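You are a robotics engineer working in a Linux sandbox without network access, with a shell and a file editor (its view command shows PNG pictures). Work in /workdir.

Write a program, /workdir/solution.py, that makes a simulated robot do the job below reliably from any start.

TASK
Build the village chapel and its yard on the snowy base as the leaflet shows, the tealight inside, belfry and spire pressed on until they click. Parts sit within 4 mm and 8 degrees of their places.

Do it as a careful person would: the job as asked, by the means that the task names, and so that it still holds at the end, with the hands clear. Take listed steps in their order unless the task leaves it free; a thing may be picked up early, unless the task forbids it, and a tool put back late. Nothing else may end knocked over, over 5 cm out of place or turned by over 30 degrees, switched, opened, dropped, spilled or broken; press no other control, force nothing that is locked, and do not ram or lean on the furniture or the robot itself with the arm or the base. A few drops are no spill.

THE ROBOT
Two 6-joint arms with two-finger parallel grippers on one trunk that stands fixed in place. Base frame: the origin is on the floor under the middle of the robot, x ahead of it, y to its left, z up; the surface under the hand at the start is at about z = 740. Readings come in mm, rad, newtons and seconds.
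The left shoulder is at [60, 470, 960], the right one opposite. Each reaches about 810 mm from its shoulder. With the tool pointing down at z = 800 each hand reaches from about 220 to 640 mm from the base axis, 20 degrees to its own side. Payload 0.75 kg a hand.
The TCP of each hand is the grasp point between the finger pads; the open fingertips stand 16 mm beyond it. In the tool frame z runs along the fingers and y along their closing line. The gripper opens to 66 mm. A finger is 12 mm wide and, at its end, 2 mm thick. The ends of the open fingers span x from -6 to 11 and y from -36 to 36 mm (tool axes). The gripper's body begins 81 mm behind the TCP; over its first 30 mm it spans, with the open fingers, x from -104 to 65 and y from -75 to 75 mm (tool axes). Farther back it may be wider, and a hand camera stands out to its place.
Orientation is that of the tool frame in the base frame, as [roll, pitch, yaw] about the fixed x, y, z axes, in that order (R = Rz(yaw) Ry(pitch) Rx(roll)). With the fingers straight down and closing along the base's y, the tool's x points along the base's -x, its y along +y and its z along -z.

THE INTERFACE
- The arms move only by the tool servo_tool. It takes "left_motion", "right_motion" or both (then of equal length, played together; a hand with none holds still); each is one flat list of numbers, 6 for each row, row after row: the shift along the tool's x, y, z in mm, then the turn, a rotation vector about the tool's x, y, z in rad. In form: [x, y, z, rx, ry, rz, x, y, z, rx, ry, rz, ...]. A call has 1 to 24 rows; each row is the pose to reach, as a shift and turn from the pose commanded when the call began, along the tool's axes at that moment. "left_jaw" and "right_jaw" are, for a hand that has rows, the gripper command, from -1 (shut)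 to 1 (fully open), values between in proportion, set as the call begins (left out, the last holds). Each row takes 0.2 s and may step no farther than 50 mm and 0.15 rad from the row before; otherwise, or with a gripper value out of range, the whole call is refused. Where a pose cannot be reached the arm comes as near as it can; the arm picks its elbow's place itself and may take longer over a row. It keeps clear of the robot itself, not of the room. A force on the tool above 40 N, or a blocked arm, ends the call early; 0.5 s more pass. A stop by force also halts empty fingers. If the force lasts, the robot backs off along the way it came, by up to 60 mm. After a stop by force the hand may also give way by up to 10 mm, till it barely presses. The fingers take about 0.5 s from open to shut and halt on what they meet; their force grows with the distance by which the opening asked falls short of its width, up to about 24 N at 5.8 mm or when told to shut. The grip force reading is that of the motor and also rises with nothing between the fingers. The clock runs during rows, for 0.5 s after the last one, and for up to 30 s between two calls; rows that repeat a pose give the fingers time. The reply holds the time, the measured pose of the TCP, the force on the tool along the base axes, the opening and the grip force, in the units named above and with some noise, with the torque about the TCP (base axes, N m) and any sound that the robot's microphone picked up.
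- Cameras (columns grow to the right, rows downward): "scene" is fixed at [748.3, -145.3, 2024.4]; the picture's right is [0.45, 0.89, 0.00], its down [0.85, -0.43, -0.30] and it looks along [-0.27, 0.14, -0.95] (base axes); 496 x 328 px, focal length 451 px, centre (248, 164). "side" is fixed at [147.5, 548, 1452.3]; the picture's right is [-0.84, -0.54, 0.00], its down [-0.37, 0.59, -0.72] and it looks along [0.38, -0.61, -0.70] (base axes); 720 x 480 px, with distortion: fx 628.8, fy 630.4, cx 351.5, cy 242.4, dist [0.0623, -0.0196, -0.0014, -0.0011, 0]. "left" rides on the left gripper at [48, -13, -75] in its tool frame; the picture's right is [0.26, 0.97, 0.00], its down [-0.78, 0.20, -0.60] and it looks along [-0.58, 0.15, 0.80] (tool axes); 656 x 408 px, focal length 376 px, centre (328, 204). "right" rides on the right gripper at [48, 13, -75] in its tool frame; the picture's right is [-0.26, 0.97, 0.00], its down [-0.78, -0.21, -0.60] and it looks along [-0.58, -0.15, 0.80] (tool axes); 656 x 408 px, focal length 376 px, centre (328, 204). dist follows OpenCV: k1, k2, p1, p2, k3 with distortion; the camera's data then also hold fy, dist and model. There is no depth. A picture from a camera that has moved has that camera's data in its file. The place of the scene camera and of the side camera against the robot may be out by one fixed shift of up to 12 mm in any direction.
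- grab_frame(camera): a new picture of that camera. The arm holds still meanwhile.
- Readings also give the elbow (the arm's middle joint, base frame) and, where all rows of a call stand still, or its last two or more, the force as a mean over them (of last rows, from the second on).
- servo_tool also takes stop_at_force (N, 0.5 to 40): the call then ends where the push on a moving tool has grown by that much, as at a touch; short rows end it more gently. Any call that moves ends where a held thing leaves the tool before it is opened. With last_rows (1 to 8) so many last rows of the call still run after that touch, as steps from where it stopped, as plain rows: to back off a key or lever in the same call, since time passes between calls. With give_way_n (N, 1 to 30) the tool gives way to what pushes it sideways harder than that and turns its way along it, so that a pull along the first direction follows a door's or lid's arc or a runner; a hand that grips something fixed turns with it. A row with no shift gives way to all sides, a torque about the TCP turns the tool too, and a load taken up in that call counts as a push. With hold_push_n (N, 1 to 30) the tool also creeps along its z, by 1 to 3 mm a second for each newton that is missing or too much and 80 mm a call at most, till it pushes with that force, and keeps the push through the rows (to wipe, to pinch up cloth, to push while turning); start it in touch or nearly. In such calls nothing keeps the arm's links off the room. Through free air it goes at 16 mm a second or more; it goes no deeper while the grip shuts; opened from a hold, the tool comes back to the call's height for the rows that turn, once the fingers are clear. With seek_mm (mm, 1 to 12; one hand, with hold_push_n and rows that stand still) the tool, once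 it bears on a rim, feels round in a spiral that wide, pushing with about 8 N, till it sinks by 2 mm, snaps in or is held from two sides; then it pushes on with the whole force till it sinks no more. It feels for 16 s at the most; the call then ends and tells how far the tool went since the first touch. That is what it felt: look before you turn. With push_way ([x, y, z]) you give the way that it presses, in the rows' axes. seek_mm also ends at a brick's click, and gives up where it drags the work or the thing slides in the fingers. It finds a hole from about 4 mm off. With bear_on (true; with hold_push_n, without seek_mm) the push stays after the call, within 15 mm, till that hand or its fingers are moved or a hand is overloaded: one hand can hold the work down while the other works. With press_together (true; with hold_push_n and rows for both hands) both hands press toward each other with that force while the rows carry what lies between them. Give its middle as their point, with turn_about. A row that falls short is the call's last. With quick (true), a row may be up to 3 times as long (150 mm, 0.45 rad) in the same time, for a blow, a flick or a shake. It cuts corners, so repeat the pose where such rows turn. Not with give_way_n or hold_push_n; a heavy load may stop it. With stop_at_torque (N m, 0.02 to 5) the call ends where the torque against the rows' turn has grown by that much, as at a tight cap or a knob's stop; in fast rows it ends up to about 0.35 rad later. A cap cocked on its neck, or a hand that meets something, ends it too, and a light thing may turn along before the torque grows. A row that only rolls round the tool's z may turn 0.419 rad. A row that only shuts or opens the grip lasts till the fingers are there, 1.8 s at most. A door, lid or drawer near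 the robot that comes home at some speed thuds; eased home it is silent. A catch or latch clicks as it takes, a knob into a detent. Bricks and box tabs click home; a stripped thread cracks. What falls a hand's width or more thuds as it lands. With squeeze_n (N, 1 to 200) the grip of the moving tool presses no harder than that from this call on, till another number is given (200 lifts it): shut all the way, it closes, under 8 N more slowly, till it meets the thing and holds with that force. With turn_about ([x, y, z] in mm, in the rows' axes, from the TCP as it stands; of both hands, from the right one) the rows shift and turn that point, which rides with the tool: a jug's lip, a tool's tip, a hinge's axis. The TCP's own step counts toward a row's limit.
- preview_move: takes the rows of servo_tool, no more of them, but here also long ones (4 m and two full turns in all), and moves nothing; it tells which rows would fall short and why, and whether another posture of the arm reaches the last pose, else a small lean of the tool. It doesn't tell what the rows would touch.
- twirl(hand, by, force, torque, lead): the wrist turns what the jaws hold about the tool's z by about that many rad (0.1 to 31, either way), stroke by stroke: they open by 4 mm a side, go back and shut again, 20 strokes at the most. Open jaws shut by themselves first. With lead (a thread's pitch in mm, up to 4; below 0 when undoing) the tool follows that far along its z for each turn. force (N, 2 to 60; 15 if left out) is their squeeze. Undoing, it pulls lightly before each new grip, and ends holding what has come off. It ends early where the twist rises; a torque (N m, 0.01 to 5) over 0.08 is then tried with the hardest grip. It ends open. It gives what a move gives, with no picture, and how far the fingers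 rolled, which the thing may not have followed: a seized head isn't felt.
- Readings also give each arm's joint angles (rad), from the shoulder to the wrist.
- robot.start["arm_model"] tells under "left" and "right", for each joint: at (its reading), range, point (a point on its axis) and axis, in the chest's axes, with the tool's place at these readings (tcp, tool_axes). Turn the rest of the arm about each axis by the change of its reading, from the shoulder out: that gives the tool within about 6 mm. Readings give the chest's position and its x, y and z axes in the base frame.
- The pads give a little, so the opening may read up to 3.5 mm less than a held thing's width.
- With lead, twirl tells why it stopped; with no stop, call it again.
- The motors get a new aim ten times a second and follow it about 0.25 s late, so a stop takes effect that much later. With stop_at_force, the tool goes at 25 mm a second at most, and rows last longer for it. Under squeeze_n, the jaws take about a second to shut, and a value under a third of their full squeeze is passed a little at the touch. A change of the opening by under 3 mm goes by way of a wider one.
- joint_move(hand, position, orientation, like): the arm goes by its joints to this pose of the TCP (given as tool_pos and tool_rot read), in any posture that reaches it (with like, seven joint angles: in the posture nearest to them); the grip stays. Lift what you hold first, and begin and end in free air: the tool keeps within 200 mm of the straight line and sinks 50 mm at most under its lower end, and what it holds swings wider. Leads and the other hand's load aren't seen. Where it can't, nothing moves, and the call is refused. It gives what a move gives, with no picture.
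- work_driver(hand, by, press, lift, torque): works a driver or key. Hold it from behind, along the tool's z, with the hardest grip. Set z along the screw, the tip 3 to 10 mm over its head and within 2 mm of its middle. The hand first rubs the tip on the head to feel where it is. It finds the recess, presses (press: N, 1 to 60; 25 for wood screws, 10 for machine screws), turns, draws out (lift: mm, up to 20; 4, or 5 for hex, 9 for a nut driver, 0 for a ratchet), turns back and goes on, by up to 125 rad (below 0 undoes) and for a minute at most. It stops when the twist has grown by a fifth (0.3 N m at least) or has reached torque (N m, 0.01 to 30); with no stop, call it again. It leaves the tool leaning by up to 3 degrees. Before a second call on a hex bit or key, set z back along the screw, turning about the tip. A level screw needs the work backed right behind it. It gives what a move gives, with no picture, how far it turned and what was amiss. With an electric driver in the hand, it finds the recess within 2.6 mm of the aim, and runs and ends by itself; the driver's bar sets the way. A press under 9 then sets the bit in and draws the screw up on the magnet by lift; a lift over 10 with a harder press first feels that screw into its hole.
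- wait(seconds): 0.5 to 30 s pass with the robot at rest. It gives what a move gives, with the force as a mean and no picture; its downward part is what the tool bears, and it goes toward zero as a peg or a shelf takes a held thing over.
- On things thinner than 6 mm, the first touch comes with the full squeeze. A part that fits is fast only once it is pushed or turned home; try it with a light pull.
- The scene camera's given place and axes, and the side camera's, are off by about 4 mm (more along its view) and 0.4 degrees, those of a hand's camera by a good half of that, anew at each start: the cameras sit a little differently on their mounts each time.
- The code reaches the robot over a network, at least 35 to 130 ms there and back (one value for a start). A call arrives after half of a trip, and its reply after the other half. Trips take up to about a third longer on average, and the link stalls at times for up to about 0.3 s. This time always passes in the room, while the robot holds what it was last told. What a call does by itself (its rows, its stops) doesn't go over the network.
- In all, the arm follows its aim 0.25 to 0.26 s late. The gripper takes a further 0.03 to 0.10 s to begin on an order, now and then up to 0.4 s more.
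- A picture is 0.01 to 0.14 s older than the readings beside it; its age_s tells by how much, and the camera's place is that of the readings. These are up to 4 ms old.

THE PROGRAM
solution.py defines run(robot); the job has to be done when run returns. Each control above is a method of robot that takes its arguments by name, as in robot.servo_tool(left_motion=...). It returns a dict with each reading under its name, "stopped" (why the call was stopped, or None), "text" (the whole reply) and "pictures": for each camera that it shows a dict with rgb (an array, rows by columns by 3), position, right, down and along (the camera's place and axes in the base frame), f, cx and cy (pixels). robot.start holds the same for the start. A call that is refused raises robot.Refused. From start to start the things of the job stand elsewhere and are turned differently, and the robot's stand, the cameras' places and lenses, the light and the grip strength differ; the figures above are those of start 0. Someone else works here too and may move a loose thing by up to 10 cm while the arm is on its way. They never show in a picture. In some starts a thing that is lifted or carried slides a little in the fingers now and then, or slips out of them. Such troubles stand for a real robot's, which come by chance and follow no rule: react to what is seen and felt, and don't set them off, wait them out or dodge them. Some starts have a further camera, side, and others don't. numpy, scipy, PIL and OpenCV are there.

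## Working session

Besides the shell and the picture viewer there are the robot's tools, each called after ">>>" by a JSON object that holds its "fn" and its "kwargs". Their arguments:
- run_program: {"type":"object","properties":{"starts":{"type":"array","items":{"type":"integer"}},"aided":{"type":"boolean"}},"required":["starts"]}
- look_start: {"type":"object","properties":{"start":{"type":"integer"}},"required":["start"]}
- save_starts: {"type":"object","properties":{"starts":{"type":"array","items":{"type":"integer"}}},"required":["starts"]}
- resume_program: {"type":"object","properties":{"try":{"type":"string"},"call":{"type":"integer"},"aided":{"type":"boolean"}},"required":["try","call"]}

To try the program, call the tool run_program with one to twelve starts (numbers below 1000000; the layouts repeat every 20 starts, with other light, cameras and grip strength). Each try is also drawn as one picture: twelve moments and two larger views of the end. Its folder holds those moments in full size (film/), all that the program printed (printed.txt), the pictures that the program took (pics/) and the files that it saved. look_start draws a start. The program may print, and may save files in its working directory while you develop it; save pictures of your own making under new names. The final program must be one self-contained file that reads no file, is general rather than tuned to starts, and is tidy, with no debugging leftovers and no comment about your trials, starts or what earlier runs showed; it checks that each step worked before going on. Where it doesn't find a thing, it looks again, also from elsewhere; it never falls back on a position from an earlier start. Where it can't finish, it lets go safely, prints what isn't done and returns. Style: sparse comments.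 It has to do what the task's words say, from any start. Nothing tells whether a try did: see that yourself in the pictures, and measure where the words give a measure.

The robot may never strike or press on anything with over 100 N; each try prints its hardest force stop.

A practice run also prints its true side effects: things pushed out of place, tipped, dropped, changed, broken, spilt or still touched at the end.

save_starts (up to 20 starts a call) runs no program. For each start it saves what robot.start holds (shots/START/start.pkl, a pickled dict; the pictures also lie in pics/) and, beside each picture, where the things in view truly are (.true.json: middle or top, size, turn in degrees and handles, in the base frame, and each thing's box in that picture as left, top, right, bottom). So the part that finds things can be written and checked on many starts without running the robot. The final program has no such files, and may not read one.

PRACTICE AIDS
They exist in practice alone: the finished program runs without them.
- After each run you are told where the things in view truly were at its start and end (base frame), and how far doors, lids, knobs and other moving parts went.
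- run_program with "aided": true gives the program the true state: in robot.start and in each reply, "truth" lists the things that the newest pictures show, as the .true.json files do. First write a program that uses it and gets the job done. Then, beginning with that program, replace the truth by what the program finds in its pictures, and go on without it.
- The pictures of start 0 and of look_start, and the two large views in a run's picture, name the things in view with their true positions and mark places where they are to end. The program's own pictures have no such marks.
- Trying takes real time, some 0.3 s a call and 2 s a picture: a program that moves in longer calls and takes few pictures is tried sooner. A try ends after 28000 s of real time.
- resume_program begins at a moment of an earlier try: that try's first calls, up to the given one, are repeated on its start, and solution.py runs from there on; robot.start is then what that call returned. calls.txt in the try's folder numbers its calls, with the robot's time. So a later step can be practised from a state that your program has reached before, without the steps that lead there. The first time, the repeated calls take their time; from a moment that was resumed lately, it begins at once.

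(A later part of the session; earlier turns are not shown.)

```bash
cd /workdir; cat src/d_parts.py src/f_arm.py
```

```text
# ---------------------------------------------------------------- the kit
# Parts have z = 0 at their lowest point; the base, rack and strip have it at their top.

CHAPEL_X, TAB = -20, 10
GABLE_SLOTS = {"door gable": -12, "window gable": 62}
FENCE_SLOTS = [(-113, -42, 90), (-72, -82, 0), (40, -82, 0), (113, -42, 90)]
HOLES = {"tree 1": (-106, 65), "tree 2": (96, 16), "tall tree": (80, 68), "lantern": (-72, -46), "snowman": (50, -40)}
RACKED = ["fence 1", "fence 2", "fence 3", "fence 4", "wall 1", "wall 2", "door gable", "window gable"]
LINED_UP = ["snowman", "tree 1", "tree 2", "lantern", "tall tree"]
RECESS, EAVES, RIDGE, BELFRY = 11.0, 45.5, 76.2, 32.1
TOP, BOTH = (1,), (0, 1)


def base_shape():
    marks = [(rect(CHAPEL_X, y, 50.6, 5.6), HOLE, TOP) for y in GABLE_SLOTS.values()]
    marks += [(rect(x, y, *((4.6, 56.6) if a else (56.6, 4.6))), HOLE, TOP) for x, y, a in FENCE_SLOTS]
    marks += [(disc(x, y, 3.1, 12), HOLE, TOP) for x, y in HOLES.values()]
    marks += [(rect(CHAPEL_X, -31 - 18 * i, 26, 14), STONE, TOP) for i in range(4)]
    marks += [(disc(CHAPEL_X, 25, 18.3, 32), SHADE, TOP)]
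    return ([Prism(rect(0, 0, 250, 190), -14.7, 0, SNOW, marks=marks, side=SHADE, step=6),
             Prism(rect(0, 0, 254, 194), -20, -14.7, WOOD, step=12)], [block((-127, 127), (-97, 97), (-20, 0))])


def board_shape(w, h):
    return [Prism(rect(0, 0, w, h), -16.4, 0, WOOD, step=6)], [block((-w / 2, w / 2), (-h / 2, h / 2), (-16.4, 0))]


def leaflet_shape():
    lean = turn(EX, 60)
    return ([Prism(rect(0, 152, 420, 297), -2, 0, PAPER, lean, step=10)],
            [apply(lean, block((-215, 215), (0, 305), (-20, 2)))])


def plate(poly, half, paint, marks=(), more=()):
    return ([Prism(poly, -half, half, paint, UPRIGHT, marks), *more],
            [np.array([(x, y, z) for x, z in poly for y in (-half, half)], float)])


def gable_shape(marks):
    return plate(mirrored([(25, 0), (25, TAB), (50, TAB), (50, 65.6), (40.1, 75.5), (40.1, 42.6), (33.9, 42.6),
                           (33.9, 81.7), (0, 115.7)]), 2.5, BLUE, marks)


def window(y, r):
    return [(disc(0, y, r, 20), WHITE, BOTH), (disc(0, y, r - 2.2, 20), GOLD, BOTH)]


def wall_shape():
    marks = [(arch(x, 13.8 + t, 46.3 - t, 9.7 - t), paint, BOTH) for x in (-16, 16) for t, paint in ((0, WHITE), (2.2, GOLD))]
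    return plate(mirrored([(33.9, 0), (33.9, 33), (40.1, 33), (40.1, 0), (50, 0), (50, 64)]), 2.5, BLUE, marks)


def fence_shape():
    poly = [(-28, 0), (28, 0)]
    for x in (24, 12, 0, -12, -24):
        poly += [(x + 4, 13)] * (x < 24) + [(x + 4, 35.5), (x, 40), (x - 4, 35.5)] + [(x - 4, 13)] * (x > -24)
    return plate(poly, 2, WHITE, more=[Prism(rect(0, 29, 50, 3.6), -1.9, 1.9, WHITE, UPRIGHT)])


def peg(z, height):
    return [(3.8, z, WOOD), (3.8, z + height - 2.6, WOOD), (2.8, z + height, WOOD), (0, z + height, WOOD)]


def roof_shape():
    slabs = [(0, 60), (60.6, 0), (64, 3.4), (0, 66.9), (-64, 3.4), (-60.6, 0)]
    ridge = [(7.7, 61.6), (7.7, RIDGE), (-7.7, RIDGE), (-7.7, 61.6), (0, 64.6)]
    return ([Prism(slabs, -56, 56, SNOW, UPRIGHT, step=4), Prism(ridge, -56, 56, RED, UPRIGHT), Lathe(peg(RIDGE, 12.5))],
            [np.array([(x, y, z) for x, z in poly for y in (-56, 56)], float) for poly in (slabs, ridge)]
            + [rounded((4, RIDGE), (4, RIDGE + 12.5))])


def figure(paint, rows, *hulls):
    return [Lathe([(0, 0, paint), (2.75, 0, paint), (2.75, TAB, paint)] + rows)], [rounded(*rows) for rows in hulls]


def tree_shape(paint, r, z, top):
    return figure(WOOD, [(7.3, TAB, WOOD), (7.3, 17, paint), (r, z, paint), (2, top, paint), (0, top, paint)],
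                  [(3, 0), (r, z), (2, top)])


def ball(r, z, a0, a1, n):
    return [(r * np.cos(a), z + r * np.sin(a), WHITE) for a in np.linspace(a0, a1, n) * DEG]


SHAPES = {
    "base": base_shape(), "rack": board_shape(116, 311), "strip": board_shape(280, 40), "leaflet": leaflet_shape(),
    "door gable": gable_shape([(arch(0, TAB, 61, 15.2), WHITE, BOTH), (arch(0, TAB, 57.6, 11.8), RED, BOTH)] + window(80.8, 10.3)),
    "window gable": gable_shape(window(60.7, 19.2)),
    "wall": wall_shape(), "fence": fence_shape(), "roof": roof_shape(),
    "tealight": ([Lathe([(0, 0, WAX), (18, 0, WAX), (18, 23.7, WHITE), (2.4, 23.7, GOLD), (4.4, 29.2, GOLD),
                         (0.8, 42, GOLD), (0, 42, GOLD)])], [rounded((18, 0), (18, 24)), rounded((4.5, 24), (3, 42))]),
    "belfry": ([Lathe([(0, 0, WAX), (14, 0, WAX), (14, BELFRY, WHITE)] + peg(BELFRY, 10))],
               [rounded((14, 0), (14, BELFRY)), rounded((4, BELFRY), (4, BELFRY + 11))]),
    "spire": ([Lathe([(0, 0, GOLD), (15.7, 0, GOLD), (15.7, 11.7, GOLD), (5.75, 28.9, GOLD), (0.6, 54, GOLD), (0, 54, GOLD)])],
              [rounded((15.7, 0), (15.7, 11.7), (5.8, 29)), rounded((5.8, 29), (1, 55))]),
    "lantern": figure(BLACK, [(6.4, TAB, BLACK), (6.4, 15.9, BLACK), (2.4, 23.4, BLACK), (2.4, 64.1, GOLD), (6.6, 64.1, GOLD),
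                              (8.4, 77.9, BLACK), (8.5, 77.9, BLACK), (0.3, 87.4, BLACK)],
                      [(3, 0), (6.4, 10), (6.4, 16), (3, 64)], [(6.6, 64), (8.5, 78), (1, 87.4)]),
    "snowman": figure(WHITE, ball(13.4, 23.6, -66, 52, 8)[:-1] + [(8.9, 34.2, RED), (8.9, 37.2, RED)]
                      + ball(9.5, 42.3, -30, 40, 5)[:-1] + [(6.5, 49.4, BLACK), (8.7, 49.4, BLACK), (8.7, 50.6, BLACK),
                                                           (5.7, 50.6, BLACK), (5.7, 60.4, BLACK), (0, 60.4, BLACK)],
                      [(3, 0), (13.4, 20), (13.4, 27), (9, 36)], [(9, 36), (9.5, 42), (8.7, 51)], [(5.7, 51), (5.7, 60.4)]),
    "tree": tree_shape(GREEN, 15.8, 24.6, 70), "tall tree": tree_shape(TINSEL, 18.9, 21.2, 100),
}


def kind(name):
    return name.rstrip(" 1234")


def finger_hulls():
    blade = np.vstack([block((-0.7, 8.3), (0, 1.5), (15, 15)), block((-24.3, 20.7), (6, 23.9), (-40, -40))])
    knuckle = [(18.8 + x, y, z - 52.2) for x, z in disc(0, 0, 10.6, 8) for y in (5.7, 25.6)]
    knuckle = np.vstack([knuckle, block((-25.5, 18.5), (5.7, 24), (-64, -40)), block((-18, 20), (-1, 20), (-81, -70))])
    return [[Hull(blade * [1, s, 1], FINGER, traced=-20), Hull(knuckle * [1, s, 1], HIDDEN)] for s in (1, -1)]


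def palm_hulls(sign):
    bracket = [(x, y, z) for x, z in ((-101, -97), (-113, -120), (-70, -144), (-57, -120), (-30, -142), (-30, -124))
               for y in (-24, 24)]
    return [Hull(points, HIDDEN) for points in (block((-26, 36), (-75, 75), (-110, -81)), np.array(bracket, float),
                                                block((-34, 34), (-32, 32), (-220, -105)),
                                                block((47, 65), (4 * sign, 25 * sign), (-92, -77)))]


FINGERS = finger_hulls()
LIMBS = [Hull(block((-42, 42), (-42, 42), (-30, UPPER + 30)), HIDDEN), Hull(block((-34, 34), (-38, 38), (-30, FORE + 20)), HIDDEN)]
FURNITURE = [Hull(block((230, 1000), (-900, 900), (600, TABLE_Z))), Hull(block((-300, 185), (-700, 700), (600, 840))),
             Hull(block((500, 1000), (-900, -430), (600, 900)))]

SUPPORTS = {"belfry": "roof", "spire": "belfry"}
PLACES = {  # on the base, or on the part's support
    "tealight": pose((CHAPEL_X, 25, -RECESS)), "roof": pose((CHAPEL_X, 25, EAVES)),
    "belfry": pose((0, 0, RIDGE)), "spire": pose((0, 0, BELFRY)),
    "wall 1": pose((CHAPEL_X + 37, 25, 0)) @ turn(EZ, 90), "wall 2": pose((CHAPEL_X - 37, 25, 0)) @ turn(EZ, 90),
    **{name: pose((CHAPEL_X, y, -TAB)) for name, y in GABLE_SLOTS.items()},
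    **{name: pose((x, y, -TAB)) for name, (x, y) in HOLES.items()},
    **{f"fence {4 - i}": pose((x, y, -TAB)) @ turn(EZ, a) for i, (x, y, a) in enumerate(FENCE_SLOTS)},
}


# ---------------------------------------------------------------- arms

ARM_DOUBT = np.r_[0.02, 0.02, 0.025, 0.05, 0.045, 0.05, 7, 7, 4]
SLACK = spread(0.5, 0.5, 0.5, 0.12, 0.12, 0.12)
PLAY = np.array([3.0, 21.0, 8.0, 2.2, 3.5, 4.5]) / 1000
JITTER = spread(0.45, 0.45, 0.45, 0.16, 0.16, 0.16)
OPEN = 66.0


def limb_frame(a, b, side):
    z = (b - a) / norm(b - a)
    return pose(a, np.array([np.cross(side, z), side, z]).T)


class Arm:
    """One arm: where it truly is, and how to bring it somewhere in spite of its friction."""

    def __init__(self, world, robot, side):
        self.world, self.robot, self.side, self.chain = world, robot, side, Chain(side)
        world.arms[side] = self
        self.cols = world.allot(self, 15)
        self.error = np.zeros(15)  # joint offsets, shift of the shoulder, slack at the tool
        world.P[self.cols, self.cols] = np.diag(np.r_[ARM_DOUBT, SLACK] ** 2)
        mount = turn(EZ, 15 * self.chain.sign) @ pose((50, 0, -75)) @ turn(EY, -37) @ turn(EZ, 90)
        self.camera = Frame(world, "camera", self, mount, spread(2.2, 2.2, 2.2, 0.25, 0.25, 0.25))
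        self.fingers, self.palm = [Finger(self, 1), Finger(self, -1)], palm_hulls(self.chain.sign)
        self.clouds = [np.vstack([h.cloud(step) for h, step in hulls]) for hulls in (
            zip(FINGERS[0], (4.5, 8)), [(h, 14) for h in self.palm], [(LIMBS[0], 35)], [(LIMBS[1], 25)])]
        self.q = self.chain.read(robot.start, side)
        self.command, self.jaw, self.caution = self.q.copy(), OPEN, 45
        self.friction = np.r_[np.zeros(6), PLAY]  # middles and half widths of the joints' dead bands
        self.friction_doubt = np.diag(np.r_[0.002, 0.008, 0.008, 0.002, 0.003, 0.002, 0.2 * PLAY] ** 2)
        self.sample = Picture(robot.start["pictures"][side])
        self.note(robot.start)

    def known(self):
        return True

    def state(self):
        return self.error

    def correct(self, state, d):
        self.error, self.now = state + d, None

    def pose(self, q=None):
        if q is not None:
            return pose(self.error[6:9]) @ nudge(self.chain.tool(q + self.error[:6]), self.error[9:])
        if self.now is None:
            self.now = self.pose(self.q)
        return self.now

    def jacobian(self):
        J = np.zeros((6, len(self.world.P)))
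        J[:, self.cols] = np.c_[self.chain.jacobian(self.q + self.error[:6]),
                                np.vstack([self.pose()[:3, :3].T, np.zeros((3, 3))]), np.eye(6)]
        return J

    def solve(self, T, near=None):
        """The readings at which the tool is truly at T, or None."""
        q = self.chain.solve(pose(-self.error[6:9]) @ T @ inv(nudge(np.eye(4), self.error[9:])), near)
        if q is None:
            return None
        q = q - self.error[:6]
        return q if ((q > Q_LOW) & (q < Q_HIGH)).all() else None

    def links(self, q):
        _, points, axes = self.chain.joints(q + self.error[:6])
        points = points + self.error[6:9]
        return limb_frame(points[1], points[2], axes[1]), limb_frame(points[2], points[4], axes[2])

    def limbs(self):
        return [(self.palm, self.pose())] + [([h], T) for h, T in zip(LIMBS, self.links(self.q))]

    def other(self):
        return self.world.arms[SIDES[self.side == "left"]]

    def note(self, reading):
        q = self.chain.read(reading, self.side)
        keep = min(0.975, np.exp(-norm(q - self.q) / 0.5))
        k = slice(self.cols.start + 9, self.cols.stop)
        self.world.P[k] *= keep
        self.world.P[:, k] *= keep
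        self.world.P[k, k] += np.diag((1 - keep ** 2) * SLACK ** 2)
        self.error = self.error * np.r_[np.ones(9), np.full(6, keep)]
        self.q, self.now = q, None
        self.gap, self.grip = reading[self.side + "_finger_gap"], reading[self.side + "_grip_force"]
        self.force = np.array(reading[self.side + "_wrist_force"])

    def heard(self, reply):
        for arm in self.world.arms.values():
            arm.note(reply)
        self.reply = reply

    def anchor(self):
        """Make the commanded pose a known one."""
        T = self.chain.tool(self.q + self.middle(self.q))
        reply = self.robot.joint_move(hand=self.side, position=T[:3, 3].tolist(),
                                      orientation=Rotation.from_matrix(T[:3, :3]).as_euler("xyz").tolist(),
                                      like=np.insert(self.q, 2, 0).tolist())
        self.command = self.q + self.middle(self.q)
        self.heard(reply)

    def send(self, commands, jaw=None, **options):
        """Command these joint angles in turn; False if the robot stopped short."""
        rows = []
        for a, b in zip([self.command] + commands, commands):
            pace = np.array([self.chain.jacobian(a + (b - a) * s) @ (b - a) for s in np.linspace(0, 1, 5)])
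            n = int(max(norm(pace[:, :3]).max() / 45, norm(pace[:, 3:]).max() / 0.13, abs(b - a).max() / 0.2)) + 1
            rows += [a + (b - a) * (i + 1) / n for i in range(n)]
        if jaw is not None:
            self.jaw = jaw
            options[self.side + "_jaw"] = float(np.clip(jaw / 33 - 1, -1, 1))
        for i in range(0, len(rows), 24):
            T = self.chain.tool(self.command)
            motion = np.ravel([between(T, self.chain.tool(q)) for q in rows[i:i + 24]])
            self.heard(self.robot.servo_tool(**{self.side + "_motion": motion.tolist()}, **options))
            self.command = rows[i:i + 24][-1]
            if self.reply["stopped"]:
                self.command = self.q.copy()
                self.friction_doubt[:6, :6] += np.eye(6) * 0.01 ** 2
                return False
        return True

    def middle(self, q):
        """How far the command must lie off these angles, at the middle of the dead bands."""
        lever = norm(self.chain.tool(q)[:2, 3] - self.chain.shoulder[:2])
        return self.friction[:6] + np.array([0, -0.038 * (lever - 200), 0.017 * (lever - 320), 0, 0, 0]) / 1000

    def jitter(self):
        """Covariance of the scatter in the motors' aims."""
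        A = np.linalg.pinv(self.chain.jacobian(self.q)) * JITTER
        return A @ A.T + np.eye(6) * 0.0007 ** 2

    def aims(self, path):
        """Commands that take the joints along a path, and how far each turns in its last direction."""
        least, last, run, commands = 0.4 * np.sqrt(np.diag(self.jitter())), self.q, np.zeros(6), []
        for q in path:
            turns = abs(q - last) > least
            run = np.where(turns, q - last + run * (run * (q - last) > 0), run)
            last = np.where(turns, q, last)
            commands.append(q + self.middle(q) + np.sign(run) * self.friction[6:])
        return commands, run

    def follow(self, path, free=True, **options):
        before, (commands, run) = self.q, self.aims(path)
        if not self.send(commands + commands[-1:], **options):
            return False
        moved = min(norm(self.q - before), 0.6)
        self.friction_doubt[:6, :6] += np.diag((0.0002 + moved * np.array([2, 14, 12, 3, 4, 3]) / 1000) ** 2)
        self.friction_doubt[:6, :6] += 0.02 * self.jitter()
        k = np.flatnonzero(abs(run) > 1.3 * np.sqrt(np.diag(self.jitter())))
        if free and len(k):
            H, P = np.c_[np.eye(6), np.diag(np.sign(run))][k], self.friction_doubt
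            gain = P @ H.T @ np.linalg.inv(H @ P @ H.T + self.jitter()[np.ix_(k, k)])
            self.friction = self.friction + gain @ (path[-1] - self.q)[k]
            self.friction[6:] = np.clip(self.friction[6:], 0.3 * PLAY, 1.8 * PLAY)
            self.friction_doubt = P - gain @ H @ P
        return True

    def line(self, T, step, start=None):
        """Readings along the straight way to T, or None."""
        start = self.pose() if start is None else start
        d = between(start, T)
        n = int(max(norm(d[:3]) / step, norm(d[3:]) / (step / 250))) + 1
        path = [self.q]
        for i in range(n):
            path.append(self.solve(nudge(start, d * (i + 1) / n), path[-1]))
            if path[-1] is None:
                return None
        return path[1:]

    def slide(self, T, step=12, **options):
        path = self.line(T, step)
        return path is not None and self.follow(path, **options)

    def settle(self, T, within=0.7, tries=3, point=np.zeros(3)):
        """Bring the tool to T, till a point of it is that near to where it should be."""
        for _ in range(tries):
            d = between(self.pose(), T)
            if norm(d[:3] + np.cross(d[3:], point)) < within and norm(d[3:]) < within / 80:
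                return True
            if not self.slide(T):
                return False
        return True

    def set_jaw(self, gap, **options):
        return self.send([self.q + self.middle(self.q)] * 4, jaw=gap, **options)

    def picture(self):
        return Picture(self.robot.grab_frame(camera=self.side)["pictures"][self.side])
```

```bash
cd /workdir; cat src/e_world.py src/g_plan.py
```

```text
# ---------------------------------------------------------------- where things are

def spread(x, y, z, rx, ry, rz):
    """Standard deviations of a pose, from mm and degrees."""
    return np.array([x, y, z, rx * DEG, ry * DEG, rz * DEG])


def lattice(*axes):
    return np.stack(np.meshgrid(*axes, indexing="ij"), -1).reshape(-1, len(axes))


class Frame:
    """A body or camera, posed against a parent, with six entries in the common estimate."""

    def __init__(self, world, name, parent=None, T=None, sd=np.zeros(6)):
        self.world, self.name, self.kind = world, name, kind(name)
        self.solids, hulls = SHAPES.get(self.kind, ([], []))
        self.hulls = [Hull(points) for points in hulls]
        self.cols = world.allot(self, 6)
        self.put(parent, T, sd)

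    def put(self, parent, T, sd):
        self.parent, self.T = parent, T
        self.world.P[self.cols] = self.world.P[:, self.cols] = 0
        self.loosen(sd)

    def loosen(self, sd, about=np.eye(4)):
        """Allow for an unseen shift and turn about a frame that is given in this one."""
        A = carried(inv(about)) * sd
        self.world.P[self.cols, self.cols] += A @ A.T

    def attach(self, parent):
        """Change the parent, and keep the pose and what is known of it."""
        T, J = self.pose(), self.jacobian()
        if parent is not None:
            T = inv(parent.pose()) @ T
            J = J - carried(T) @ parent.jacobian()
        A = np.eye(len(self.world.P))
        A[self.cols] = J
        self.world.P = A @ self.world.P @ A.T
        self.parent, self.T = parent, T

    def known(self):
        return self.T is not None and (self.parent is None or self.parent.known())

    def pose(self):
        return self.T if self.parent is None else self.parent.pose() @ self.T

    def jacobian(self):
        J = np.zeros((6, len(self.world.P))) if self.parent is None else carried(self.T) @ self.parent.jacobian()
        J[:, self.cols] += np.eye(6)
        return J

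    def against(self, other, at=np.eye(4)):
        """How a frame in this one moves against another body, with turns as mm at a finger's length."""
        J = carried(at) @ self.jacobian() - carried(inv(other.pose()) @ self.pose() @ at) @ other.jacobian()
        return J * np.array([1, 1, 1, 30, 30, 30])[:, None]

    def state(self):
        return self.T

    def correct(self, state, d):
        self.T = None if state is None else nudge(state, d)


class Finger:
    def __init__(self, arm, sign):
        self.arm, self.sign, self.solids = arm, sign, FINGERS[sign < 0]

    def offset(self):
        return pose((0, self.sign * self.arm.gap / 2, 0))

    def pose(self):
        return self.arm.pose() @ self.offset()

    def jacobian(self):
        return carried(self.offset()) @ self.arm.jacobian()


class View:
    """The edges of some bodies in one picture, as functions of a whitened change u of the estimate."""

    def __init__(self, world, pic, camera, bodies):
        self.world, self.pic, self.bodies, self.frames = world, pic, bodies, [camera] + bodies
        A = np.vstack([f.jacobian() for f in self.frames])
        self.misfit = np.r_[spread(*[0.03] * 3, *[0.01] * 3), np.tile(spread(*[0.1] * 3, *[0.12] * 3), len(bodies))] ** 2
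        self.L = np.linalg.cholesky(A @ world.P @ A.T + np.diag(self.misfit))
        self.white = np.linalg.inv(self.L).T
        self.gain = world.P @ A.T @ self.white
        self.before = [f.state() for f in world.frames]
        self.u = np.zeros(len(A))
        self.poses = [f.pose() for f in self.frames]

    def move(self, u):
        self.u = u
        self.world.correct(self.gain @ u, self.before)
        extra = (self.misfit * (self.white @ u)).reshape(-1, 6)
        self.poses = [nudge(f.pose(), d) for f, d in zip(self.frames, extra)]

    def edges(self, most=220):
        items = [(b.solids, T) for b, T in zip(self.bodies, self.poses[1:])] + self.world.scenery(self.bodies)
        return Edges(self.pic, self.poses[0], items, range(len(self.bodies)), most)

    def points(self, E):
        """The edge points in the camera's frame, and how they move with u."""
        Xc, ways = np.zeros((len(E.X), 3)), np.zeros((len(E.X), 3, len(self.u)))
        for i, T in enumerate(self.poses[1:]):
            k, M, L = E.owner == i, inv(self.poses[0]) @ T, self.L[6 * i + 6:6 * i + 12]
            Xc[k] = apply(M, E.X[k])
            ways[k] = M[:3, :3] @ (L[:3] + np.cross(L[3:].T, E.X[k, None]).transpose(0, 2, 1))
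        return Xc, ways - self.L[:3] - np.cross(self.L[3:6].T, Xc[:, None]).transpose(0, 2, 1)

    def pixels(self, E):
        Xc, ways = self.points(E)
        G = self.pic.f / Xc[:, 2:, None] * (ways[:, :2] - Xc[:, :2, None] / Xc[:, 2:, None] * ways[:, 2:])
        return self.pic.project(Xc), G

    def weights(self, E):
        return np.where(E.crease, 0.3, 1) * np.where(np.isin(E.paint, (GREEN, TINSEL)).any(0), 0.3, 1)

    def lock(self):
        """Search the picture along the estimate's least certain modes; gives the doubt left, in pixels."""
        E = self.edges(120)
        if (~E.crease).sum() < 12:
            return None
        G = self.pixels(E)[1]
        _, size, modes = np.linalg.svd(G.reshape(-1, len(self.u)) / np.sqrt(len(G)), full_matrices=False)
        n = min(3, (size > 1.3).sum())
        if n == 0:
            return size[0]
        step = max(2.0, (np.prod(5.6 * size[:n]) / 50000) ** (1 / n))
        grid = lattice(*[np.arange(-int(2.8 * s / step + 0.5), 2.8 * s / step + 0.5) * step / s for s in size[:n]])
        Xc, ways = self.points(E)
        score = E.agreement(self.pic, Xc, ways @ modes[:n].T, grid) * np.exp(-0.015 * (grid ** 2).sum(1))
        self.move(grid[score.argmax()] @ modes[:n])
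        return max(step / 2, size[n])

    def fit(self):
        """Bring the model's edges onto the picture's; gives the share of them that were met."""
        doubt = self.lock()
        if doubt is None:
            return None
        reach = np.clip(2.5 * doubt + 1, 2.5, 10)
        while True:
            E = self.edges()
            if (~E.crease).sum() < 12:
                return None
            d, quality = E.match(self.pic, E.uv, reach)
            goal = (E.uv * E.n).sum(1) + d
            for _ in range(4):
                uv, G = self.pixels(E)
                r, J = goal - (uv * E.n).sum(1), np.einsum("ni,nij->nj", E.n, G)
                w = quality * (quality > 0.1) * self.weights(E) / (1 + (r / (0.35 * reach)) ** 2) ** 2
                self.H = J.T * w @ J + np.eye(len(self.u))
                self.move(self.u + np.linalg.solve(self.H, J.T * w @ r - self.u))
            if reach <= 2:
                self.met = (quality > 0.12) & (abs(r) < np.where(self.weights(E) < 1, 1.6, 1.0))
                self.E = E
                return self.met[~E.crease].mean()
            reach = max(2, reach * 0.55)

    def promise(self, interest):
        """By how much such a picture would lessen the variance of some rows of the estimate."""
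        E = self.edges(100)
        J = np.einsum("ni,nij->nj", E.n, self.pixels(E)[1])
        one, A = np.eye(len(self.u)), interest @ self.gain
        return np.trace(A @ (one - np.linalg.inv(J.T * (0.4 * self.weights(E)) @ J + one)) @ A.T)

    def accept(self):
        self.world.P -= self.gain @ (np.eye(len(self.u)) - np.linalg.inv(self.H)) @ self.gain.T

    def reject(self):
        self.move(0 * self.u)


class World:
    """One Kalman estimate of the arms' errors, the cameras' mounts and all the bodies."""

    def __init__(self):
        self.P, self.frames, self.arms, self.bodies = np.zeros((0, 0)), [], {}, {}
        for name in ["base", "rack", "strip", "leaflet", "roof", "tealight", "belfry", "spire"] + RACKED + LINED_UP:
            self.bodies[name] = Frame(self, name)
        for i, name in enumerate(RACKED):
            self[name].put(self["rack"], pose((0, 39 * i - 136.5, -10.3)), spread(0.3, 0.3, 0.1, 0.4, 0.1, 0.2))
        for i, name in enumerate(LINED_UP):
            self[name].put(self["strip"], pose((60 * i - 120, 0, -10.3)), spread(0.3, 0.3, 0.1, 0.7, 0.7, 0))

    def __getitem__(self, name):
        return self.bodies[name]

    def allot(self, frame, n):
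        self.frames.append(frame)
        self.P = np.pad(self.P, (0, n))
        return slice(len(self.P) - n, len(self.P))

    def correct(self, dx, states=None):
        for frame, state in zip(self.frames, states or [f.state() for f in self.frames]):
            frame.correct(state, dx[frame.cols])

    def measure(self, J, error, sd):
        """Take in that J times the change of the estimate is error."""
        K = self.P @ J.T @ np.linalg.inv(J @ self.P @ J.T + np.diag(np.square(sd)))
        self.P -= K @ J @ self.P
        self.P = (self.P + self.P.T) / 2
        self.correct(K @ error)

    def present(self):
        return [b for b in self.bodies.values() if b.known()]

    def carried_by(self, parent):
        return [b for b in self.present() if b.parent is parent]

    def scenery(self, but=()):
        shown = self.present() + [f for arm in self.arms.values() for f in arm.fingers]
        return [(b.solids, b.pose()) for b in shown if b not in but] + [x for arm in self.arms.values() for x in arm.limbs()]

    def register(self, pic, camera, bodies, enough=0.5):
        """Fit bodies to a picture: True if they are seen, False if they aren't, None if out of view."""
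        view = View(self, pic, camera, bodies)
        share = view.fit()
        if share is None or share < enough:
            view.reject()
            return None if share is None else False
        view.accept()
        return True

    def scan(self, pic, camera, body, box, yaws=(0,), step=2.0):
        """The best place for a body, with what it carries, that stands on the table inside a box; and its score."""
        group, kept = [body] + self.carried_by(body), body.T
        body.T = np.eye(4)
        group += [b for b in self.carried_by(body) if b not in group]
        local = [b.pose() for b in group]
        body.T = kept
        T, others = camera.pose(), self.scenery(group)
        height = TABLE_Z - min(0, body.solids[-1].box[:, 2].min()) * (body.kind in ("base", "rack", "strip"))
        tile = 0.3 * (T[2, 3] - TABLE_Z)
        mids = [np.linspace(lo, hi, 2 * int((hi - lo) / tile) + 3)[1::2] for lo, hi in box]
        grid = lattice(*[np.arange(lo - m[0], m[0] - lo, step * tile / 0.3 / pic.f) for (lo, _), m in zip(box, mids)])
        best = (0, None)
        for x, y, yaw in lattice(*mids, yaws):
            where = pose((x, y, height)) @ turn(EZ, yaw)
            poses = np.array([where @ M for M in local])
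            E = Edges(pic, T, [(b.solids, M) for b, M in zip(group, poses)], range(len(group)), 150)
            if (~E.crease).sum() >= 12:
                M = (inv(T) @ poses)[E.owner]
                Xc = np.einsum("nij,nj->ni", M[:, :3, :3], E.X) + M[:, :3, 3]
                score = E.agreement(pic, Xc, np.tile(T[:2, :3].T, (len(Xc), 1, 1)), grid)
                if score.max() > best[0]:
                    best = (score.max(), pose((*grid[score.argmax()], 0)) @ where)
        return best


# ---------------------------------------------------------------- planning

PAD = np.array([3.8, 0, 10.5])


class Room:
    """What one arm, and what it carries, has to keep clear of."""

    def __init__(self, arm, skip=(), extra=(), alone=False, near=False):
        world, other = arm.world, arm.other()
        self.arm = arm
        hulls = [(h, np.eye(4), 0) for h in FURNITURE] + [(h, T, 0) for body, T in extra for h in body.hulls]
        hulls += [(h, b.pose(), 0) for b in world.present() if b not in skip and b.parent is not arm for h in b.hulls]
        if not alone:
            parts = other.limbs() + [(f.solids, f.pose()) for f in other.fingers]
            hulls += [(h, T, 0 if near else 12) for solids, T in parts for h in solids]
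        hulls = [(h, T, margin + arm.caution) for h, T, margin in hulls]
        self.planes = [(h.planes @ inv(T) - [0, 0, 0, margin]).astype(np.float32) for h, T, margin in hulls]
        self.middles = np.array([apply(T, h.middle) for h, T, _ in hulls])
        self.radii = np.array([h.radius + margin for h, _, margin in hulls])
        self.all, self.first = np.vstack(self.planes), np.cumsum([0] + [len(p) for p in self.planes[:-1]])
        held = [apply(b.T, h.cloud(7)) for b in world.carried_by(arm) for h in b.hulls]
        self.load = np.vstack(held) if held else None

    def distance(self, X, most=30.0):
        middle = (X.min(0) + X.max(0)) / 2
        radius = norm(X - middle).max() + most
        near = np.maximum.reduceat(self.all[:, :3] @ middle + self.all[:, 3], self.first) < radius
        near = np.flatnonzero(near & (norm(self.middles - middle) < self.radii + radius))
        X = np.vstack([X.T, np.ones(len(X))]).astype(np.float32)
        return min([most] + [(self.planes[i] @ X).max(0).min() for i in near])

    def hand(self, T, gap):
        finger = self.arm.clouds[0] + [0, gap / 2, 0]
        return min(self.distance(apply(T, np.vstack([finger, finger * [1, -1, 1]]))),
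                   self.distance(apply(T, self.arm.clouds[1])) - 2)

    def clearance(self, q, gap, loaded=True):
        T = self.arm.pose(q)
        found = [self.hand(T, gap)] + [self.distance(apply(M, X)) for M, X in zip(self.arm.links(q), self.arm.clouds[2:])]
        return min(found + [self.distance(apply(T, self.load))] if loaded and self.load is not None else found)

    def steps(self, a, b, step):
        n = int(abs(b - a) @ [600, 600, 450, 200, 250, 120] / 1.5 / step) + 1
        return [a + (b - a) * (i + 1) / n for i in range(n)]

    def route(self, goal, gap):
        """Joint angles at the corners of a free way to the goal, or None."""
        arm = self.arm
        ends = [arm.q, goal]
        at_ends = [self.clearance(q, gap) for q in ends]

        def free(a, b):
            for q in self.steps(a, b, 12)[::-1]:
                p = arm.pose(q)[:3, 3]
                need = min([20] + [c - 2 + 0.15 * norm(p - e) for c, e in zip(at_ends, tips)])
                if self.clearance(q, gap) < need:
                    return False
            return True

        tips = [arm.pose(q)[:3, 3] for q in ends]
        nodes = ends + [q for end in ends for q in retreats(arm, end)] + [home(arm)]
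        length = np.array([[norm((a - b) * [6, 6, 4, 2, 2, 0.7]) + 0.2 for b in nodes] for a in nodes])
        checked = set()
        while True:
            far, before = dijkstra(length, indices=0, return_predecessors=True)
            if far[1] == np.inf:
                return None
            way = [1]
            while way[0]:
                way.insert(0, before[way[0]])
            for i, j in zip(way, way[1:]):
                if (i, j) not in checked and not free(nodes[i], nodes[j]):
                    length[i, j] = length[j, i] = np.inf
                    break
                checked.add((i, j))
            else:
                return [nodes[i] for i in way]


def home(arm):
    return np.array([0.1, -0.25, 1.55, 0, 1.55, 0.1])


def retreats(arm, q):
    """Postures above and behind this one."""
    T = arm.pose(q)
    inward = np.r_[arm.chain.shoulder[:2] - T[:2, 3], 0]
    inward /= norm(inward)
    shifts = [up * EZ + back * inward for up, back in ((25, 0), (60, 0), (110, 15), (170, 40), (230, 90), (120, 130))]
    found = [arm.solve(pose(shift) @ T, q) for shift in shifts + [-70 * T[:3, 2] + 10 * EZ]]
    return [q for q in found if q is not None]


def awkward(q):
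    """A cost for postures near full stretch, a straight wrist or a limit."""
    if q is None or not 0.12 < q[4] < 1.8 or abs(q[3]) > 2.2:
        return np.inf
    return (8 * max(0, 0.5 - (q[2] - ELBOW)) ** 2 + 6 * max(0, 0.45 - q[4]) ** 2 + 0.3 * max(0, abs(q[3]) - 1) ** 2
            + max(0, abs(q[5]) - 2.5))


def cramped(clearance):
    return np.inf if clearance < 1.0 else 4 / clearance


def grip_pose(x, z, tilt, flip):
    """The tool in a part's frame: closing along its y, the pads at (x, z), the fingers leaning toward +x."""
    return pose((x, 0, z)) @ turn(EY, 180 - tilt) @ turn(EZ, 180 * flip) @ pose(-PAD)


ANY_WAY, TWO_WAYS = tuple(range(0, 360, 15)), (0, 180)


class Handling:
    """How a kind of part is held and set in.

    pads: places (x, z, cost) for the fingers; turns: those that change nothing in the part's shape;
    levels: heights over its seat at which it may catch; rise: the height from which it must come straight down.
    """

    def __init__(self, pads, opening, width, turns=ANY_WAY, facing=False, levels=(TAB,), rise=None, most_tilt=65):
        self.pads, self.opening, self.width, self.turns = pads, opening, width, turns
        self.facing, self.levels, self.most_tilt = facing, levels, most_tilt
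        self.rise = levels[0] if rise is None else rise


GABLE = Handling([(0, 97, 0), (-14, 87, 0.1), (-24, 77, 0.3), (-44.5, 56, 0.9)], 20, 5, TWO_WAYS, True, (8.6,), most_tilt=80)
HANDLING = {
    "base": Handling([(CHAPEL_X, -0.5, 0)], 18.2, 16, TWO_WAYS),
    "door gable": GABLE, "window gable": GABLE,
    "wall": Handling([(0, 52, 0), (12, 53, 0.1), (-12, 53, 0.1), (22, 54, 0.2), (-22, 54, 0.2), (-49, 52, 0.9)], 16, 5,
                     TWO_WAYS, levels=(68, 38.7, 32.6), rise=72, most_tilt=75),
    "fence": Handling([(0, 29.5, 0), (-12, 29.5, 0.2), (12, 29.5, 0.2), (-24, 29, 0.6), (24, 29, 0.6)], 16, 4, TWO_WAYS),
    "roof": Handling([(x, 72, abs(x) / 40) for x in (-14, -25, -36, -47, 14)], 32, 15.4, TWO_WAYS, levels=(), rise=60),
    "tealight": Handling([(0, 19, 0)], 54, 36, levels=(RECESS,)),
    "belfry": Handling([(0, 20, 0)], 46, 28, levels=(12.5,)),
    "spire": Handling([(0, 10, 0)], 48, 31.4),
    "tree": Handling([(0, 42, 0)], 40, 19), "tall tree": Handling([(0, 56, 0)], 42, 22),
    "lantern": Handling([(0, 73, 0)], 32, 15),
    "snowman": Handling([(0, 43, 0)], 36, 19, facing=True),
}


def hold_cost(room, part, where, grip, rise):
    """Cost and posture for holding a part at a place, and coming there from above."""
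    arm, T, gap = room.arm, where @ grip, HANDLING[part.kind].opening
    q = arm.solve(T)
    cost = awkward(q)
    if cost < np.inf:
        cost = max(cost, awkward(arm.solve(raised(T, rise), q)))
    if cost < np.inf:
        cost += cramped(min(room.clearance(q, gap, False), room.hand(raised(T, rise / 2), gap) + 2))
    return cost, q


def grips(part):
    how = HANDLING[part.kind]
    across = turn(EZ, 90 * (part.kind == "roof"))
    return [(cost + (tilt / 60) ** 2 + 0.1 * flip, across @ grip_pose(x, z, tilt, flip))
            for x, z, cost in how.pads for tilt in range(0, how.most_tilt + 1, 5) for flip in (0, 1)]


def plan_carry(arm, part, target):
    """The best (cost, grip, turn at the start, turn at the target) for one arm."""
    how, source = HANDLING[part.kind], part.pose()
    room, best = Room(arm, [part], alone=True), (np.inf,)
    for own, grip in sorted(grips(part), key=lambda g: g[0]):
        if own + 0.27 > best[0]:
            break
        there = np.array([hold_cost(room, part, target @ turn(EZ, a), grip, how.rise + 12)[0] for a in how.turns])
        if own + there.min() < best[0]:
            here = np.array([hold_cost(room, part, source @ turn(EZ, a), grip, 25)[0] for a in how.turns])
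            i, j = [(here + there).argmin()] * 2 if how.facing else (here.argmin(), there.argmin())
            if own + here[i] + there[j] < best[0]:
                best = (own + here[i] + there[j], grip, how.turns[i], how.turns[j])
    return best


def viewpoints(arm, bodies, point, interest=None, distances=(170, 230, 300), heights=(20, 38, 58), avoid=()):
    """Postures that aim a hand's camera at a point; first those where it learns most about the rows of interest."""
    room, world, here, options = Room(arm), arm.world, arm.q, []
    back = turn(EX, -5) @ inv(arm.camera.T)
    for far, up, around in itertools.product(distances, heights, range(0, 360, 20)):
        eye = pose(point) @ turn(EZ, around) @ turn(EY, 90 + up) @ pose((0, 0, -far))
        found = [arm.solve(eye @ turn(EZ, roll) @ back) for roll in range(0, 360, 30)]
        found = [(awkward(q) + 0.05 * norm(q - here), q) for q in found if q is not None]
        options += sorted(found, key=lambda f: f[0])[:1]
    options = [(cost, q) for cost, q in sorted(options, key=lambda f: f[0])
               if cost < 1.5 and all(norm(q - a) > 0.3 for a in avoid) and room.clearance(q, arm.gap) > 15]
    if interest is None:
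        return [q for _, q in options]
    scored, prior = [], np.trace(interest @ world.P @ interest.T)
    for cost, q in options[::len(options) // 24 + 1]:
        arm.q, arm.now = q, None
        learnt = View(world, arm.sample, arm.camera, bodies).promise(interest)
        scored.append((np.log(prior - learnt) + 0.3 * cost, q))
    arm.q, arm.now = here, None
    return [q for _, q in sorted(scored, key=lambda s: s[0])]
```

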